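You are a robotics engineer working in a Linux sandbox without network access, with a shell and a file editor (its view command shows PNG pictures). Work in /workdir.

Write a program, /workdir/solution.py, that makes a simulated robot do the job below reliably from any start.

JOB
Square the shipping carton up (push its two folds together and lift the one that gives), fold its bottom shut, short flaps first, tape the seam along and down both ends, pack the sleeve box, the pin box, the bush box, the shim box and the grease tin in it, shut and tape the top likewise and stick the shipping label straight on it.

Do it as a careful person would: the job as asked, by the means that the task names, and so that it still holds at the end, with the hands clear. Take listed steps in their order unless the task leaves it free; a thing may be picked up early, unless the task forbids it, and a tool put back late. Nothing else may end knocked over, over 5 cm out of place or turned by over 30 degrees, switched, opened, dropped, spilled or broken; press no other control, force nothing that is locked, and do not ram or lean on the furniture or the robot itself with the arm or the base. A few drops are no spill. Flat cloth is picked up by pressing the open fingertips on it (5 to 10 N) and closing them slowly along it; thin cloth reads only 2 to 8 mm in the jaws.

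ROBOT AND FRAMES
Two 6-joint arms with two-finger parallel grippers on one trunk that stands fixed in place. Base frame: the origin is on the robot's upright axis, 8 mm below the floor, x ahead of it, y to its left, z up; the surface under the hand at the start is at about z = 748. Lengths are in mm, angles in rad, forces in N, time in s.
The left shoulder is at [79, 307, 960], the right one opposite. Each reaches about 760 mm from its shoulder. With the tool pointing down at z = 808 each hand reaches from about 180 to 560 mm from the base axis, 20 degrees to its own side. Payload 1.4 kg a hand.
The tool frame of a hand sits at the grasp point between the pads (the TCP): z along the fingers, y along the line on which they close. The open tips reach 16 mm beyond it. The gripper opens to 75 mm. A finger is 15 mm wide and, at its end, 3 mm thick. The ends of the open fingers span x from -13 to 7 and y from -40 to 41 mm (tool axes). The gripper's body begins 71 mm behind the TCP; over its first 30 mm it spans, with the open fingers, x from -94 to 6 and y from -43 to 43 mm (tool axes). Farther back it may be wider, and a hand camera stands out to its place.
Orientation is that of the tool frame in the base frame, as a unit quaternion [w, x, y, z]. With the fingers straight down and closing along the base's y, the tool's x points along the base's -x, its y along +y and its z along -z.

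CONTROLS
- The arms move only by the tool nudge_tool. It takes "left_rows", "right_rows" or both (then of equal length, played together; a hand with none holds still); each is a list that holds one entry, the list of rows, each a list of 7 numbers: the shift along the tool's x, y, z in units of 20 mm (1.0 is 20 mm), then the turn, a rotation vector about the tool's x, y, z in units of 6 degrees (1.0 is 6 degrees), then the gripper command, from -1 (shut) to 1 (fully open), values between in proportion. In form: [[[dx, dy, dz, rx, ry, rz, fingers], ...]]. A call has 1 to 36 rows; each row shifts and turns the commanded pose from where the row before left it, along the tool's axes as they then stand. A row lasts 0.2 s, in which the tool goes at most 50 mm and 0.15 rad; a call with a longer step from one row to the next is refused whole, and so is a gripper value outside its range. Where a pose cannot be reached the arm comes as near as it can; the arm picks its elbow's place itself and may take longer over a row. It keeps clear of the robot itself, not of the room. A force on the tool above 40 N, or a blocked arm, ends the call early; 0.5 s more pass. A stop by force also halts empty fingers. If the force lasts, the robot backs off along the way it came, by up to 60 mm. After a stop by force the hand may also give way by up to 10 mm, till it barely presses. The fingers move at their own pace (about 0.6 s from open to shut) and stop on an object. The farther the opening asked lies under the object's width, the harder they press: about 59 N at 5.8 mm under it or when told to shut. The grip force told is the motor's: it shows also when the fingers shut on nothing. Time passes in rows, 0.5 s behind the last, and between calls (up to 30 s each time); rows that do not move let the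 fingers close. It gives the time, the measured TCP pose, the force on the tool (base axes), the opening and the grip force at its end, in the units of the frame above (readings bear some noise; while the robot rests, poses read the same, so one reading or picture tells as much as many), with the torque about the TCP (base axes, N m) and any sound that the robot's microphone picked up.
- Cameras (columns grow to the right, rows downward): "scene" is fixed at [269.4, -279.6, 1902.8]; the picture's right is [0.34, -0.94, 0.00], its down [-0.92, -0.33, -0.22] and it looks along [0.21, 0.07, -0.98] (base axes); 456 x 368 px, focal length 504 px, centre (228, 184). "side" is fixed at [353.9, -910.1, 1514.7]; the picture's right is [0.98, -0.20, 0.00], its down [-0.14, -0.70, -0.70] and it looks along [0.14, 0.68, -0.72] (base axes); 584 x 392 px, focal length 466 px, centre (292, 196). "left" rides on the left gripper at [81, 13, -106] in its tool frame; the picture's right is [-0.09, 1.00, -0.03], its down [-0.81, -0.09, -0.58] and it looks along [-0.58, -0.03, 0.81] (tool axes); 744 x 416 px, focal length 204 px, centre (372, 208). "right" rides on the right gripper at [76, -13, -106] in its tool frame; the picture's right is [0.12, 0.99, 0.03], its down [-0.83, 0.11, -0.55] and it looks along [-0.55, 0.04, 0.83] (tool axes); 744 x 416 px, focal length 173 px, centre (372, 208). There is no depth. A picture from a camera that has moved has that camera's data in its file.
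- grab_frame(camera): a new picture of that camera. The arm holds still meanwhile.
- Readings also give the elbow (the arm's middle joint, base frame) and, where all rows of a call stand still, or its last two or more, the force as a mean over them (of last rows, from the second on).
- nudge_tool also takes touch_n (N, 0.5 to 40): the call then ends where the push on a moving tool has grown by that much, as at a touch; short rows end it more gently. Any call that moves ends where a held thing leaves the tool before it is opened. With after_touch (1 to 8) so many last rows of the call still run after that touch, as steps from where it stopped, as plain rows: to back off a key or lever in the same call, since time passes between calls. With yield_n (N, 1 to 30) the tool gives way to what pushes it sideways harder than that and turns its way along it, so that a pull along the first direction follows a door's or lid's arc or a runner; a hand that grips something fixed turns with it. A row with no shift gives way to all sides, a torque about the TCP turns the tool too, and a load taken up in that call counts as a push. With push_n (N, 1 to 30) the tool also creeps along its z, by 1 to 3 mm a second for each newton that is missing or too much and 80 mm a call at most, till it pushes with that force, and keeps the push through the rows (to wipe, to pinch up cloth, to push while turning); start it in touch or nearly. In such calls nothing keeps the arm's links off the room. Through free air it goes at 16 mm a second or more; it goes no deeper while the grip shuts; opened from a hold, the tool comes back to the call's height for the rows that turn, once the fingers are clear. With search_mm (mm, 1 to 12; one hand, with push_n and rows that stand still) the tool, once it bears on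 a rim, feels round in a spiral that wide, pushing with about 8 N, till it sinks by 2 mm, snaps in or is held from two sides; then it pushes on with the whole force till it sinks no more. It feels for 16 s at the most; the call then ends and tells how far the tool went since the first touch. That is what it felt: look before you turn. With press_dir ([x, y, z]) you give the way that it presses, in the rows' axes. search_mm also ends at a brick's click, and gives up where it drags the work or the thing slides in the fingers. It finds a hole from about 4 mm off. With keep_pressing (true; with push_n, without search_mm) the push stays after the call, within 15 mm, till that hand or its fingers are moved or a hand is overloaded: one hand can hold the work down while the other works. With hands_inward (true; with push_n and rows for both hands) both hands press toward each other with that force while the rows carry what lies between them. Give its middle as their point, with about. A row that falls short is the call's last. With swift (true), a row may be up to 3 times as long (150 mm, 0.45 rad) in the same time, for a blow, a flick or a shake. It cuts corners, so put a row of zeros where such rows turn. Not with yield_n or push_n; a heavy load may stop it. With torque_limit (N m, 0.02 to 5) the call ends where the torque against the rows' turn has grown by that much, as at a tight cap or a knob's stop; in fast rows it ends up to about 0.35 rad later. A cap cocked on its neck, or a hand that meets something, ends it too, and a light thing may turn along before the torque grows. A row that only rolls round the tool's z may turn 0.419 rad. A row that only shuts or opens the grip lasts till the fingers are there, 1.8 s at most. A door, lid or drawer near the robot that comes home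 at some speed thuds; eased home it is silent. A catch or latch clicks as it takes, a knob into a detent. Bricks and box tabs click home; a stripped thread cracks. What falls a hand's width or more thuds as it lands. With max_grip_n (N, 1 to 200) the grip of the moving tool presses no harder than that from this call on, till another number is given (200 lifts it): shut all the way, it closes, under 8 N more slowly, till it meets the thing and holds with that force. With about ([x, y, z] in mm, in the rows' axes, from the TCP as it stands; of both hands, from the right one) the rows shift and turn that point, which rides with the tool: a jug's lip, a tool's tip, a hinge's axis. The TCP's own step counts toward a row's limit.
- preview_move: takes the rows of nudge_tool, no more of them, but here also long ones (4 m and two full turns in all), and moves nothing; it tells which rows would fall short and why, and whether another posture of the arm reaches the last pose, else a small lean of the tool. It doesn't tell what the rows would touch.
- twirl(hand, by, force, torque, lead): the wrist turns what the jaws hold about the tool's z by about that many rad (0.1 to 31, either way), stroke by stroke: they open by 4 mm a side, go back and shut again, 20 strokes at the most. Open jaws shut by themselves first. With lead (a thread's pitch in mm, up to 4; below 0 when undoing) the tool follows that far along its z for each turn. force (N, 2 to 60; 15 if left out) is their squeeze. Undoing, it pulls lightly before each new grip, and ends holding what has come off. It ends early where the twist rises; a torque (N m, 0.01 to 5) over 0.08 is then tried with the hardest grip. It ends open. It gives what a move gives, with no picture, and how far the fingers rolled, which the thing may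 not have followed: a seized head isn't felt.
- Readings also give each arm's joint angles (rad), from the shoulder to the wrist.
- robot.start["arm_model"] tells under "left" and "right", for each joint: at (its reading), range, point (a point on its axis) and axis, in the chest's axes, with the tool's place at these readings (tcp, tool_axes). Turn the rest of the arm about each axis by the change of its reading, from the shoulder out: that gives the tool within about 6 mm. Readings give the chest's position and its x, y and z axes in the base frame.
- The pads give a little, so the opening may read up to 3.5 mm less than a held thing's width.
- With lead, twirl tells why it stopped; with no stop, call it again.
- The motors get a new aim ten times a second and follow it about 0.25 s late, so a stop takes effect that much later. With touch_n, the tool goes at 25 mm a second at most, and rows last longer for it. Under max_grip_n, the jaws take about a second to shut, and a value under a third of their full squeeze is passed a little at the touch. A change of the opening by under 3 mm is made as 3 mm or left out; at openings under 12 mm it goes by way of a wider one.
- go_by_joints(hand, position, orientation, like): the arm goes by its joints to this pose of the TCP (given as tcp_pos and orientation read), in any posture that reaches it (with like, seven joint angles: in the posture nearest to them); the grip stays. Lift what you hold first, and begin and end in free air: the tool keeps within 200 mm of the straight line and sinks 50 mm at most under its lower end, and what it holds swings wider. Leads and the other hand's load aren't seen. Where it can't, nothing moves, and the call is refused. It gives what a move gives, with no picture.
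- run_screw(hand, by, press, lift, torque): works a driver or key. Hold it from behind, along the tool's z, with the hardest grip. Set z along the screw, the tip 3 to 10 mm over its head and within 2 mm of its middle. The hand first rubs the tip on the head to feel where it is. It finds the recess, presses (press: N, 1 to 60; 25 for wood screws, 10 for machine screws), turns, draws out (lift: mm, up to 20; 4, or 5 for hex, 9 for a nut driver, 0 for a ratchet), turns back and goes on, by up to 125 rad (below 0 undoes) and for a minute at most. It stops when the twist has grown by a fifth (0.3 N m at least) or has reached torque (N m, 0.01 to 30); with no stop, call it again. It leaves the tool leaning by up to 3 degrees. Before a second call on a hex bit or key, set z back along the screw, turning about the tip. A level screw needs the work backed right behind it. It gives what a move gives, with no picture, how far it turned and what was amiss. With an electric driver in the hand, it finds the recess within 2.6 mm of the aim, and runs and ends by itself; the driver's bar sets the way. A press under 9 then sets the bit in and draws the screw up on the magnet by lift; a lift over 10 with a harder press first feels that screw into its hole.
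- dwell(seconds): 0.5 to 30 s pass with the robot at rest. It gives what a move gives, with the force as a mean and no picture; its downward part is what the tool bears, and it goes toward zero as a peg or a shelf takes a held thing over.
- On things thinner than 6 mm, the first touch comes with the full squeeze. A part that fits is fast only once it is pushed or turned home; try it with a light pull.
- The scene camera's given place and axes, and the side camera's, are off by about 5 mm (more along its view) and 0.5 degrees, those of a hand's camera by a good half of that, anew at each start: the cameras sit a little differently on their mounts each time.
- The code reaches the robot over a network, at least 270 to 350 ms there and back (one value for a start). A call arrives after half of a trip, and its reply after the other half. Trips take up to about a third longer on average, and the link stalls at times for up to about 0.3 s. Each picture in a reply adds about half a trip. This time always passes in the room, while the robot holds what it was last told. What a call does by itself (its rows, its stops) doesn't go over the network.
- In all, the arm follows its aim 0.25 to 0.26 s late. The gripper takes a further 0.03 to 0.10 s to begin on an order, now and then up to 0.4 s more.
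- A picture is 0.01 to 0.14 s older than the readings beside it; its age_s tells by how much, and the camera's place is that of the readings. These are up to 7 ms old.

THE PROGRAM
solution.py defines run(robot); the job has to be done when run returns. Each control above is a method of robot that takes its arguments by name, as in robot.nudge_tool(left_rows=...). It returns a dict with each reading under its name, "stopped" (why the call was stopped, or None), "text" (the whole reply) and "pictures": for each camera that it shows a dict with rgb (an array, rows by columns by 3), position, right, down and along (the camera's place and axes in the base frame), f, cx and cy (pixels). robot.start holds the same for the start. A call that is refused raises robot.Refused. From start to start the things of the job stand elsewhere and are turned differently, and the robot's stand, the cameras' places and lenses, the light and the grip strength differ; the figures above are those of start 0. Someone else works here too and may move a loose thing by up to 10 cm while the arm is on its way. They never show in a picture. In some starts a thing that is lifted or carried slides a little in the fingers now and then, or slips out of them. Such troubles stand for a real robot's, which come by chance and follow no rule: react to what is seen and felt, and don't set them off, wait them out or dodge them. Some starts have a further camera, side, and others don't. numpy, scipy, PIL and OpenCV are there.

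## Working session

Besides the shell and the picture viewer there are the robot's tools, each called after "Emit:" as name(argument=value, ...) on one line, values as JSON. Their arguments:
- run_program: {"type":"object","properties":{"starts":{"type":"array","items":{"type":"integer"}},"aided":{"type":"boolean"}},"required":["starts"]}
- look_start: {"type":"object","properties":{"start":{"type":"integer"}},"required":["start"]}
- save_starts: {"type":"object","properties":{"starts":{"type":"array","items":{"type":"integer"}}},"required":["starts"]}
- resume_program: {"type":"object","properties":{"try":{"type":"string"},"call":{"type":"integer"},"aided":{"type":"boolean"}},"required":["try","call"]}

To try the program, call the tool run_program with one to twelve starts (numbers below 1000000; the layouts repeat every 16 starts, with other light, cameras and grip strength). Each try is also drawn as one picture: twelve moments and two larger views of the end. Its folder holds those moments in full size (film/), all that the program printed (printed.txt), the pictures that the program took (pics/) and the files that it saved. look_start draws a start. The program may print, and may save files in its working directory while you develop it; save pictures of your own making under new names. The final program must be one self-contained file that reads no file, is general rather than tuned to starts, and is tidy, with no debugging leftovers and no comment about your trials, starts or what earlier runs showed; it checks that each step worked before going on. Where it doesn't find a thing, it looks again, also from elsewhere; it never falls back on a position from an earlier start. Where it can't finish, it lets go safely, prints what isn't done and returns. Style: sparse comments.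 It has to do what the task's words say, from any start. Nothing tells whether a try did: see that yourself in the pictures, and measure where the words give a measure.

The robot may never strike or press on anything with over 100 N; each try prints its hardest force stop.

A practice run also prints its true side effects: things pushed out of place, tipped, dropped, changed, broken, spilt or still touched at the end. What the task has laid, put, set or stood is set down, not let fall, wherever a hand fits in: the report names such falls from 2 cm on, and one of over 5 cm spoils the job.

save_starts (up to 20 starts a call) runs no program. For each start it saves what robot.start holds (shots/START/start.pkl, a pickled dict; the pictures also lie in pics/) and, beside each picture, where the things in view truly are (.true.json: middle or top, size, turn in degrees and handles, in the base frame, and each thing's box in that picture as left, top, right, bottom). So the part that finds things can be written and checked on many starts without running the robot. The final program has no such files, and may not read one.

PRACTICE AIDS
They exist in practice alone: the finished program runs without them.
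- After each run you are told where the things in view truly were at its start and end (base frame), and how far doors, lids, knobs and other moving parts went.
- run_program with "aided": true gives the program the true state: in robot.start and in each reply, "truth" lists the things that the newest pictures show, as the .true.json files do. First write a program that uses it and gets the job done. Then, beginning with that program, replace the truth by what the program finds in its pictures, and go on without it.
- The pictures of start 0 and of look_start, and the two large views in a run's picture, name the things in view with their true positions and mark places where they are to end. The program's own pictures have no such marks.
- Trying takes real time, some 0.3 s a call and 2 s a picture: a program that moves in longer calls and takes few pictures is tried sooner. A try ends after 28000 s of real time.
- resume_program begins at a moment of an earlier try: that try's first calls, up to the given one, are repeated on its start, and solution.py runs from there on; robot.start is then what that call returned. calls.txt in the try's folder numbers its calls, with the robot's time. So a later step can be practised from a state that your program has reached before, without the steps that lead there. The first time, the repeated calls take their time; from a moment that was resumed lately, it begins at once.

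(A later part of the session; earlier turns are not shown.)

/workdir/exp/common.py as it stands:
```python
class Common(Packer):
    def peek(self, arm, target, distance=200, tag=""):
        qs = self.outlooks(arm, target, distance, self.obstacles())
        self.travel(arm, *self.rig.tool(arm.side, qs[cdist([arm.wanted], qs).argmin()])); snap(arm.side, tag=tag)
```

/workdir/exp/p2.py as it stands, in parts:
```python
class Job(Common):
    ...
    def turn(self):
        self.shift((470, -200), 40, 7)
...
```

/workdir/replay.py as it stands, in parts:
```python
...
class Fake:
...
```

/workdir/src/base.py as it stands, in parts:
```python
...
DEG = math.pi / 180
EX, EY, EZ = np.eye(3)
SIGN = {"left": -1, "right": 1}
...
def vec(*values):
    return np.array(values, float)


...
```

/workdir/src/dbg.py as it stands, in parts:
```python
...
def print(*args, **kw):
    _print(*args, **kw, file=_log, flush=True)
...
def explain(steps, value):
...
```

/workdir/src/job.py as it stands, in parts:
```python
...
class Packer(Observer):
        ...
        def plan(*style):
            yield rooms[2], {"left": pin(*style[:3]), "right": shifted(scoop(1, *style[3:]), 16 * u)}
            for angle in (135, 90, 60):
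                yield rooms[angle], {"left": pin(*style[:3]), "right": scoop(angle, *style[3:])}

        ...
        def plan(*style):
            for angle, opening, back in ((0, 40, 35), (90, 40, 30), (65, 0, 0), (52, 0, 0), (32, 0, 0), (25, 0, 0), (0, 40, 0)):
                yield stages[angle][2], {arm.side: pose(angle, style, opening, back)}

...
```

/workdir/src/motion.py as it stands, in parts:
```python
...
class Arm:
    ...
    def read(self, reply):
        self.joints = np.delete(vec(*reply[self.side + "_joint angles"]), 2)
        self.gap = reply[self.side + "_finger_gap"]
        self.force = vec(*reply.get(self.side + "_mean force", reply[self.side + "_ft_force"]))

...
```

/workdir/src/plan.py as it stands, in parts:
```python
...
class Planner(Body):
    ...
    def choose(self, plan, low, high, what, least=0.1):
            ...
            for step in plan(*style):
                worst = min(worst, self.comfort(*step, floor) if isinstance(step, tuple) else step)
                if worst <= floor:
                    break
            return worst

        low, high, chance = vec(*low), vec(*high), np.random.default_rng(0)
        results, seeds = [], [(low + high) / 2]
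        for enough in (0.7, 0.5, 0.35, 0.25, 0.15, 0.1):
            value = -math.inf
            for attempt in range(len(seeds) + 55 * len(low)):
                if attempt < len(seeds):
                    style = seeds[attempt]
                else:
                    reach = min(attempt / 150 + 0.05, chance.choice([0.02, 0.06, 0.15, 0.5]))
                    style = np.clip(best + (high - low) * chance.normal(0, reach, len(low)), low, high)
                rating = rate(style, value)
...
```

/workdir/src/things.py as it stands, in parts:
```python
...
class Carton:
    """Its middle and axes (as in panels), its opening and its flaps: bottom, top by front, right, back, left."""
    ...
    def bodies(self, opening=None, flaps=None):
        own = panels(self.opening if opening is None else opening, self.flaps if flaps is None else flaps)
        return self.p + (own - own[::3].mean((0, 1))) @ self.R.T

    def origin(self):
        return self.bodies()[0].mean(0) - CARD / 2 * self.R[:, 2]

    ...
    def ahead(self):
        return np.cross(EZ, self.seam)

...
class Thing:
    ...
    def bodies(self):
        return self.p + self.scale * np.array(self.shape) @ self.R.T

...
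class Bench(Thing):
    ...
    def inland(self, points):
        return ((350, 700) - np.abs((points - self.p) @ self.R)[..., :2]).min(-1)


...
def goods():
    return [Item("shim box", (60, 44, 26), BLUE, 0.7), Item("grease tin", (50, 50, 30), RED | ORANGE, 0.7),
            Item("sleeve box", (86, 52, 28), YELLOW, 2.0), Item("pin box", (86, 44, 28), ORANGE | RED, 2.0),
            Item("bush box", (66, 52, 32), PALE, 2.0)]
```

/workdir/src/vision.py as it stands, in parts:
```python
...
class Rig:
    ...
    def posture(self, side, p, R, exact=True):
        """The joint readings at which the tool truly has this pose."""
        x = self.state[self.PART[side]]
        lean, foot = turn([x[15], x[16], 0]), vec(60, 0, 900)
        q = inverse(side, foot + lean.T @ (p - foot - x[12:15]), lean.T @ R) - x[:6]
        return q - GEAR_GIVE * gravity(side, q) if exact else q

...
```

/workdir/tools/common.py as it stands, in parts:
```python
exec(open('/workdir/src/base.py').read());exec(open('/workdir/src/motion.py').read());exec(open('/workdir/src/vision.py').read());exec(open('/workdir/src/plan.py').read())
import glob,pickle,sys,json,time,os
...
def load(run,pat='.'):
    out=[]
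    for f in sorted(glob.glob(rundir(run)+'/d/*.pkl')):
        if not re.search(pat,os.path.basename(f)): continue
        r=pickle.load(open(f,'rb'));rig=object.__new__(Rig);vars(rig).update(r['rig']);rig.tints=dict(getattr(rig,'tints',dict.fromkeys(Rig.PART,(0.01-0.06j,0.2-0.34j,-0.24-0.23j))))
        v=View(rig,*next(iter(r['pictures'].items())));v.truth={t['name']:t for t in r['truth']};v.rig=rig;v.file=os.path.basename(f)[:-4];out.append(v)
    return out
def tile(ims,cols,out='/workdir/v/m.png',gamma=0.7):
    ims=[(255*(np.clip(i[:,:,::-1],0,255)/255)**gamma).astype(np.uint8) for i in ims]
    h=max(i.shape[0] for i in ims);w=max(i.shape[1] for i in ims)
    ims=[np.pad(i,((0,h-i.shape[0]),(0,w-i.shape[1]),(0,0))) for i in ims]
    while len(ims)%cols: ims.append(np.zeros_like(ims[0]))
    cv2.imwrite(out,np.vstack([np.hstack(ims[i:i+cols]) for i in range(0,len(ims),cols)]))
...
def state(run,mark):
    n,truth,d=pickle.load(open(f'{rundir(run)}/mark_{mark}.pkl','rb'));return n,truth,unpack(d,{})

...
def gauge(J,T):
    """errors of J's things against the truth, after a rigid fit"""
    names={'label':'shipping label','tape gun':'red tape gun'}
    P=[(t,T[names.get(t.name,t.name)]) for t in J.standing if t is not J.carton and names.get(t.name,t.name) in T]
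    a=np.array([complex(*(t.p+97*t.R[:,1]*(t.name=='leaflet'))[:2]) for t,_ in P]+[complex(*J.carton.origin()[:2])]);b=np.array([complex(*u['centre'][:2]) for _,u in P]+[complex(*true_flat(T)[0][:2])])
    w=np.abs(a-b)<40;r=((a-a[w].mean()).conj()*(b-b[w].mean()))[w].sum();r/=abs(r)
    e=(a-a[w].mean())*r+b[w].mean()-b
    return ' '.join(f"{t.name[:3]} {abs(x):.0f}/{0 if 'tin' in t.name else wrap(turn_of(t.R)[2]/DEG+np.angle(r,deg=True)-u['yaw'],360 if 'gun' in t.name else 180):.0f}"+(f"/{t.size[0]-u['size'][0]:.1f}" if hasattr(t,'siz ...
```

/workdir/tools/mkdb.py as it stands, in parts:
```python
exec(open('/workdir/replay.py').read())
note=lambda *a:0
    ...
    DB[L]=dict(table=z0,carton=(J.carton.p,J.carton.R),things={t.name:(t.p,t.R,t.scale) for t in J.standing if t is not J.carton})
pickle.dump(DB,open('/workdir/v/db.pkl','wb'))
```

```bash
cd /workdir; cat dry.py replay.py; cat lg tx
```

```text
#!/usr/bin/env python3
"""dry.py START: runs solution.py on an ideal kinematic robot, reports poses out of reach."""
import sys,os,pickle,json,glob,traceback
os.makedirs('/tmp/dry',exist_ok=True);os.chdir('/tmp/dry')
G={};exec(compile(open('/workdir/solution.py').read(),'/workdir/solution.py','exec'),G);np=G['np']
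class Fake:
    class Refused(Exception): pass
    def __init__(s,i):
        s.start=pickle.load(open(f'/workdir/shots/{i}/start.pkl','rb'))
        s.start['truth']=[] if G['RESUME'] else list({t['name']:t for f in glob.glob(f'/workdir/shots/{i}/pics/*.true.json') for t in json.load(open(f))['things']}.values())
        s.r=dict(s.start);s.seen=set();s.n=0
    def nudge_tool(s,**k):
        s.r=dict(s.r);s.n+=1
        for side,arm in G['J'].arms.items():
            s.r.update({side+'_finger_gap':arm.opening,side+'_joint angles':list(np.insert(arm.wanted,2,0))})
            for row in k.get(side+'_rows',[[]])[0]:
                assert np.linalg.norm(row[:3])*20<=50 and np.linalg.norm(row[3:6])*6*np.pi/180<=.15,row
                n=len(k[side+'_rows'][0])
        s.r['time_s']+=.9+.2*n
        return s.r
    def dwell(s,seconds): return s.r
    def grab_frame(s,camera): return {'pictures':{camera:s.start['pictures'][camera]},'truth':s.start['truth']}
f=Fake(sys.argv[1]);step=G['Arm'].step
def check(arm,*a):
    o=step(arm,*a);m=G['margin'](arm.wanted)
    J=G['J'];cl=J.judge(arm,[G['block'](G['vec'](160,-900,J.rig.table-50),900*G['EX'],1800*G['EY'],40*G['EZ'])])(arm.wanted)
    if m<0 or cl<0:
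        ln=tuple(f'{x.name}:{x.line[:50]}' for x in traceback.extract_stack() if x.filename.endswith('solution.py') and x.name not in('run','play','move','go','<listcomp>'))
        if ln not in f.seen: print('REACH',arm.side,round(m,2),'clear',round(cl),a[0].round(),np.array2string(arm.wanted,precision=2),*ln[-2:])
        f.seen.add(ln)
    return o
G['Arm'].step=check;G['fit']=lambda rig,views,shape,guess,*a,**k:(np.array(guess,float),np.zeros(len(guess)),.8)
G['run'](f);print('dry',f.n,'calls',round(f.r['time_s']),'s');t=open('log.txt').read()
print('\n'.join(l[:220] for l in t.split('Traceback')[0].split('\n') if ' | ' in l or len(sys.argv)>2));print(*[l for l in t.strip().split('\n')[-5:] if '^^' not in l] if 'Error' in t else t.strip().split('\n')[-1:],sep='\n')
#!/usr/bin/env python3
"""Library: offline J with an ideal robot; pictures replayed from a run (in order, per camera)."""
exec(open('/workdir/tools/common.py').read())
exec('def explain'+open('/workdir/src/dbg.py').read().split('def explain')[1])
class Fake:
    class Refused(Exception): pass
    def __init__(s,i,run=None):
        s.start=pickle.load(open(f'/workdir/shots/{i}/start.pkl','rb'));s.r=dict(s.start);s.n=0;s.log=[]
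        s.pics=[pickle.load(open(f,'rb'))['pictures'] for f in sorted(glob.glob(rundir(f'{run}:{i}')+'/d/*.pkl'))] if run else []
    def nudge_tool(s,**k):
        s.r=dict(s.r);s.n+=1
        for side,arm in J.arms.items():
            s.r.update({side+'_finger_gap':arm.opening,side+'_joint angles':list(np.insert(arm.wanted,2,0))})
        s.r['time_s']+=.9+.2*max(len(k.get(side+'_rows',[[]])[0]) for side in SIGN)
        return s.r
    def dwell(s,seconds): return s.r
    def grab_frame(s,camera):
        s.n+=1
        return {'pictures':s.pics.pop([camera in p for p in s.pics].index(True))}
#!/bin/bash
d=$(ls -d /workdir/runs/* | sort -t/ -k4 -n | tail -1); [ -n "$1" ] && d=$(ls -d /workdir/runs/$(printf %03d $1)_*); cat $d/log.txt
#!/bin/bash
d=$(ls -d /workdir/runs/* | sort -t/ -k4 -n | tail -1); [ -n "$1" ] && d=$(ls -d /workdir/runs/$(printf %03d $1)_*); sed 's/LAG.*//; s/stops so far: [0-9]*//; s/[a-z]* joints allow[^]]*]//g; s/time_s: [0-9.]*//; s/|//g' $d/text.txt | grep '[a-z]' | cut -c1-200 | head -30
```

```bash
cd /workdir && cat > tools/db.py <<'EOF'
exec(open('/workdir/replay.py').read())
DB=pickle.load(open('/workdir/v/db.pkl','rb'))
def scene(L,cls=None):
    global J
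    J=(cls or Packer)(Fake(L));d=DB[L%16];J.rig.state[-1]=d['table']
    J.carton=Carton(*copy.deepcopy(d['carton']));J.standing=[J.carton]
    for t in [J.bench,J.leaflet,J.label,J.gun]+J.items:
        t.p,t.R,t.scale=copy.deepcopy(d['things'][t.name]);J.standing.append(t)
    for a in J.arms.values():
        s=SIGN[a.side];a.wanted=a.command=a.joints=J.rig.posture(a.side,vec(270,-430*s,1000),turn(-0.45*s*EZ)@turn(2.9*EY));a.opening=0;a.idle=True
    return J
def plot(J,title='',sc=.3,extra=()):
    im=np.full((int(1000*sc),int(1500*sc),3),255,np.uint8)
    f=lambda P:np.c_[(600-P[:,1])*sc,(1050-P[:,0])*sc].astype(np.int32)
    col={'table':(200,230,200),'leaflet':(180,180,180),'label':(60,60,60),'tape gun':(255,0,0),'shim box':(0,0,255),'grease tin':(200,0,60),'sleeve box':(230,200,0),'pin box':(255,130,0),'bush box':(130,130,200)}
    for t in sorted(J.standing,key=lambda t:t is not J.bench):
        for b in t.bodies(): cv2.fillConvexPoly(im,cv2.convexHull(f(b)),col.get(getattr(t,'name',0),(150,100,40)))
    for P,c in extra:
        for p in f(np.atleast_2d(P)): cv2.circle(im,tuple(p),2,c,-1)
    for y in (300,-300): cv2.circle(im,tuple(f(np.array([[60,y]]))[0]),5,(0,0,0),-1)
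    cv2.putText(im,str(title),(5,20),0,.6,(0,0,0),1)
    return im
EOF
cat > /tmp/a.py <<'EOF'
exec(open('/workdir/tools/db.py').read())
tile([plot(scene(L),L,extra=[(vec(470,-200,0),(0,0,0))]) for L in range(16)],4,gamma=1)
EOF
python3 /tmp/a.py
```

```text
(no output)
```

View /workdir/v/m.png

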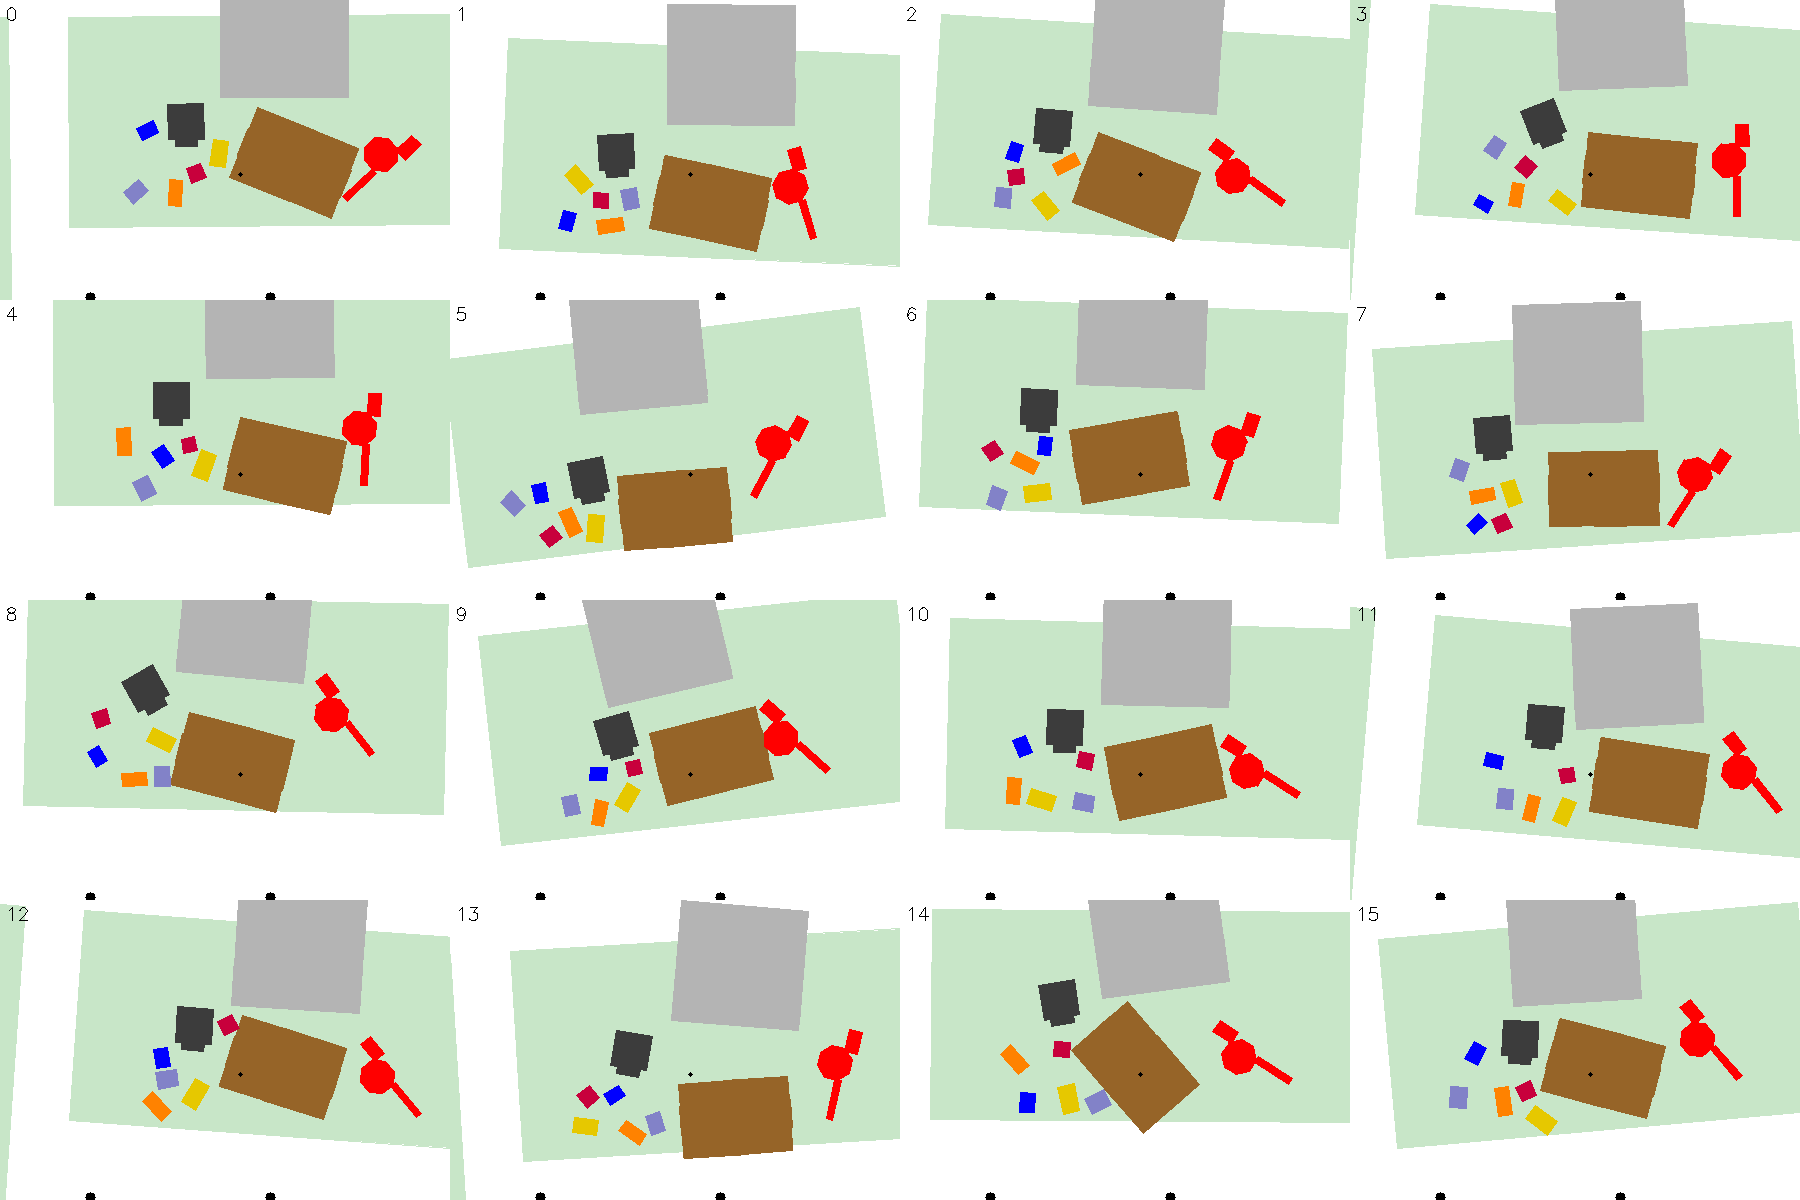

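```bash
cd /workdir && cat > /tmp/a.py <<'EOF'
exec(open('/workdir/tools/db.py').read())
class Stop(Exception): pass
last=[]
note=lambda *a: last.append(a)
class P(Packer):
    def choose(s,*a,**k):
        try: super().choose(*a,**k)
        except NoRoom: pass
        raise Stop
def val(f,*a):
    t=time.time()
    try: f(*a)
    except Stop: return last[-1][2],last[-1][4].split('|')[0][:34]
for L in range(int(sys.argv[1]),16,2):
    J=scene(L,P);out=[]
    out.append(val(J.square)[0])
    J.standing.remove(J.gun);out.append(val(J.square)[0])
    for t in J.items: J.standing.remove(t)
    out.append(val(J.square))
    c=J.carton;o=c.origin();c.opening=90*DEG;c.p=c.p+o-c.origin()
    edge=400-J.bench.inland(vec(400,-200,0));W=vec(np.clip(edge+170,400,475),min(-170,J.label.p[1]-230))
    h=math.atan2(c.ahead[1],c.ahead[0])
    out.append(val(J.tip_up,J.right,W,8*DEG-h));out.append(val(J.tip_up,J.left,W,8*DEG-h))
    print(L,o[:2].round(),round(h/DEG),W.round(),*out,flush=True)
EOF
(python3 /tmp/a.py 0 > /tmp/o0 & python3 /tmp/a.py 1 > /tmp/o1; wait); cat /tmp/o0 /tmp/o1 | sed 's/np.float64//g' | sort -n
```

```text
0 [ 535. -312.] -22 [ 467. -251.] -3.9 1.0 (1.0, '') (1.0, '') ((-6.05), '-6.05 1l J3 ')
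1 [ 388. -196.] -12 [ 400. -185.] -0.35 -0.35 ((-0.35), '-0.35 0l stand ') ((0.46), '0.46 0r stand ') ((-0.22), '-0.22 0l stand ')
2 [ 452. -118.] -21 [ 431. -170.] 1.0 1.0 (1.0, '') (1.0, '') ((0.83), '')
3 [ 474. -289.] -6 [ 466. -285.] 0.63 1.0 (1.0, '') (1.0, '') ((-7.97), '-7.97 1l J3 ')
4 [ 514. -277.] -13 [ 475. -201.] 0.69 1.0 (1.0, '') (1.0, '') ((-3.26), '-3.26 1l J3 ')
5 [347. -76.] 5 [ 419. -170.] -1.29 -1.29 ((-1.29), '-1.29 0l stand ') ((-0.78), '-0.78 0r stand ') ((-0.84), '-0.84 0l stand ')
6 [510. -92.] 10 [ 475. -170.] 0.52 1.0 (1.0, '') (1.0, '') ((-2.26), '-2.26 1l J3 ')
7 [ 420. -171.] 1 [ 403. -170.] -0.11 0.65 ((0.65), '0.65 0l stand ') ((0.71), '0.71 6r J3 ') ((0.29), '0.29 0l stand ')
8 [ 529. -103.] -15 [ 475. -170.] 1.0 1.0 (1.0, '') (1.0, '') ((-2.08), '-2.08 1l J3 ')
9 [ 511. -199.] 14 [ 472. -190.] -5.27 -2.38 ((-2.38), '-2.38 0r J3 ') ((0.79), '0.79 1r J4 ') ((-2.74), '-2.74 1l J3 ')
10 [ 459. -211.] 12 [ 442. -179.] -2.35 0.54 ((0.54), '0.54 3r ball[4, -41, -3]@[465, -40') ((0.71), '0.71 0r J3 ') ((-0.89), '-0.89 1l J3 ')
11 [ 452. -324.] -9 [ 423. -279.] 0.78 1.0 (1.0, '') (1.0, '') ((-5.06), '-5.06 1l J3 ')
12 [ 515. -272.] -18 [ 445. -276.] 0.52 1.0 (1.0, '') (1.0, '') ((-6.15), '-6.15 1l J3 ')
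13 [ 320. -278.] 4 [ 400. -231.] -3.3 -3.3 ((-3.3), '-3.30 0 arms ') ((-2.23), '-2.23 0r stand ') ((-2.74), '-2.74 0 arms ')
14 [ 549. -136.] -49 [ 475. -170.] 1.0 1.0 (1.0, '') (1.0, '') ((-1.65), '-1.65 1l J3 ')
15 [ 508. -172.] -15 [ 448. -197.] 1.0 1.0 (1.0, '') (1.0, '') ((-1.78), '-1.78 1l J3 ')
```

```bash
cd /workdir && cat > tools/maps.py <<'EOF'
exec(open('/workdir/tools/db.py').read().replace("exec(open('/workdir/replay.py').read())","exec(open('/workdir/replay.py').read())"))
class Stop(Exception): pass
last=[]
note=lambda *a: last.append(a)
import inspect
src=open('/workdir/src/plan.py').read().replace("(0.7, 0.5, 0.35, 0.25, 0.15, 0.1)","(0.3, 0.1)")
ns=dict(globals());exec(src,ns);ns['explain']=lambda *a:explain(*a);quick=ns['Planner'].choose
class P(Packer):
    def choose(s,*a,**k):
        try: quick(s,*a,**k)
        except NoRoom: pass
        raise Stop
def val(f,*a):
    try: f(*a)
    except Stop: return last[-1][2]
EOF
cat > /tmp/a.py <<'EOF'
exec(open('/workdir/tools/maps.py').read())
J=scene(13,P);J.standing=[J.carton,J.bench];c=J.carton
for y in eval(sys.argv[1]):
  for h in (10,0,-10,-20,-30,-45):
    out=[]
    for x in (330,360,390,420,450,480,510,540):
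        c.R=turn((h-90)*DEG*EZ);c.opening=2*DEG;o=vec(x,y,J.rig.table);c.p=c.p+o-c.origin()
        a=val(J.square);c.opening=90*DEG;c.p=c.p+o-c.origin()
        b=val(J.tip_up,J.right,vec(420,-200),(8-h)*DEG) if a>0 else 0
        out.append('%3d/%-3d'%(10*max(a,-.9),10*max(b,-.9)))
    print(y,'%3d'%h,*out,flush=True)
EOF
time (python3 /tmp/a.py "(-80,-160)" > /tmp/o0 & python3 /tmp/a.py "(-240,-320)" > /tmp/o1; wait); cat /tmp/o0 /tmp/o1
```

```text
-80  10  -9/0    -9/0     4/1    10/7    10/10   10/10   10/10   10/10 
-80   0  -9/0    -9/0    -3/0     7/8    10/10   10/10   10/10   10/10 
-80 -10  -9/0    -9/0    -6/0     5/9    10/10   10/10   10/10   10/10 
-80 -20  -9/0    -9/0     1/3     8/10   10/10   10/10   10/10   10/10 
-80 -30  -9/0    -7/0     3/5    10/10   10/10   10/10   10/10   10/10 
-80 -45  -9/0    -9/0    -9/0    -4/0     5/10   10/10   10/10   10/10 
-160  10  -9/0    -9/0    -2/0     6/6    10/10    9/10    6/10   -9/0  
-160   0  -9/0    -9/0    -5/0     7/7    10/10   10/10   10/10   10/10 
-160 -10  -9/0    -9/0    -5/0     6/9    10/10   10/10   10/10   10/10 
-160 -20  -9/0    -9/0     2/3     9/10   10/10   10/10   10/10   10/10 
-160 -30  -9/0    -6/0     3/5    10/10   10/10   10/10   10/10   10/10 
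-160 -45  -9/0    -9/0    -9/0    -3/0     6/10   10/10   10/10   10/10 
-240  10  -9/0    -9/0    -9/0     3/4     5/5    -1/0    -9/0    -9/0  
-240   0  -9/0    -9/0    -7/0     4/7    10/10   10/10    5/10    3/10 
-240 -10  -9/0    -9/0    -4/0     6/8    10/10   10/10   10/10   10/10 
-240 -20  -9/0    -9/0     3/7    10/9    10/10   10/10   10/10   10/10 
-240 -30  -9/0     0/2     9/6    10/10   10/10   10/10   10/10   10/10 
-240 -45  -9/0    -9/0    -9/0    -1/0     6/10   10/10   10/10   10/10 
-320  10  -9/0    -9/0    -9/0    -9/0    -9/0    -9/0    -9/0    -9/0  
-320   0  -9/0    -9/0    -9/0    -5/0    -9/0    -9/0    -9/0    -9/0  
-320 -10  -9/0    -9/0    -4/0     6/6    10/10    8/10    9/10    2/10 
-320 -20  -9/0    -9/0     4/8    10/9    10/10   10/10   10/10   10/10 
-320 -30  -9/0     1/7     9/8    10/10   10/10   10/10   10/10   10/10 
-320 -45   6/5    10/6    10/10   10/10   10/10   10/10   10/10   10/10 
real	0m51.709s
user	1m40.891s
sys	0m0.133s
```

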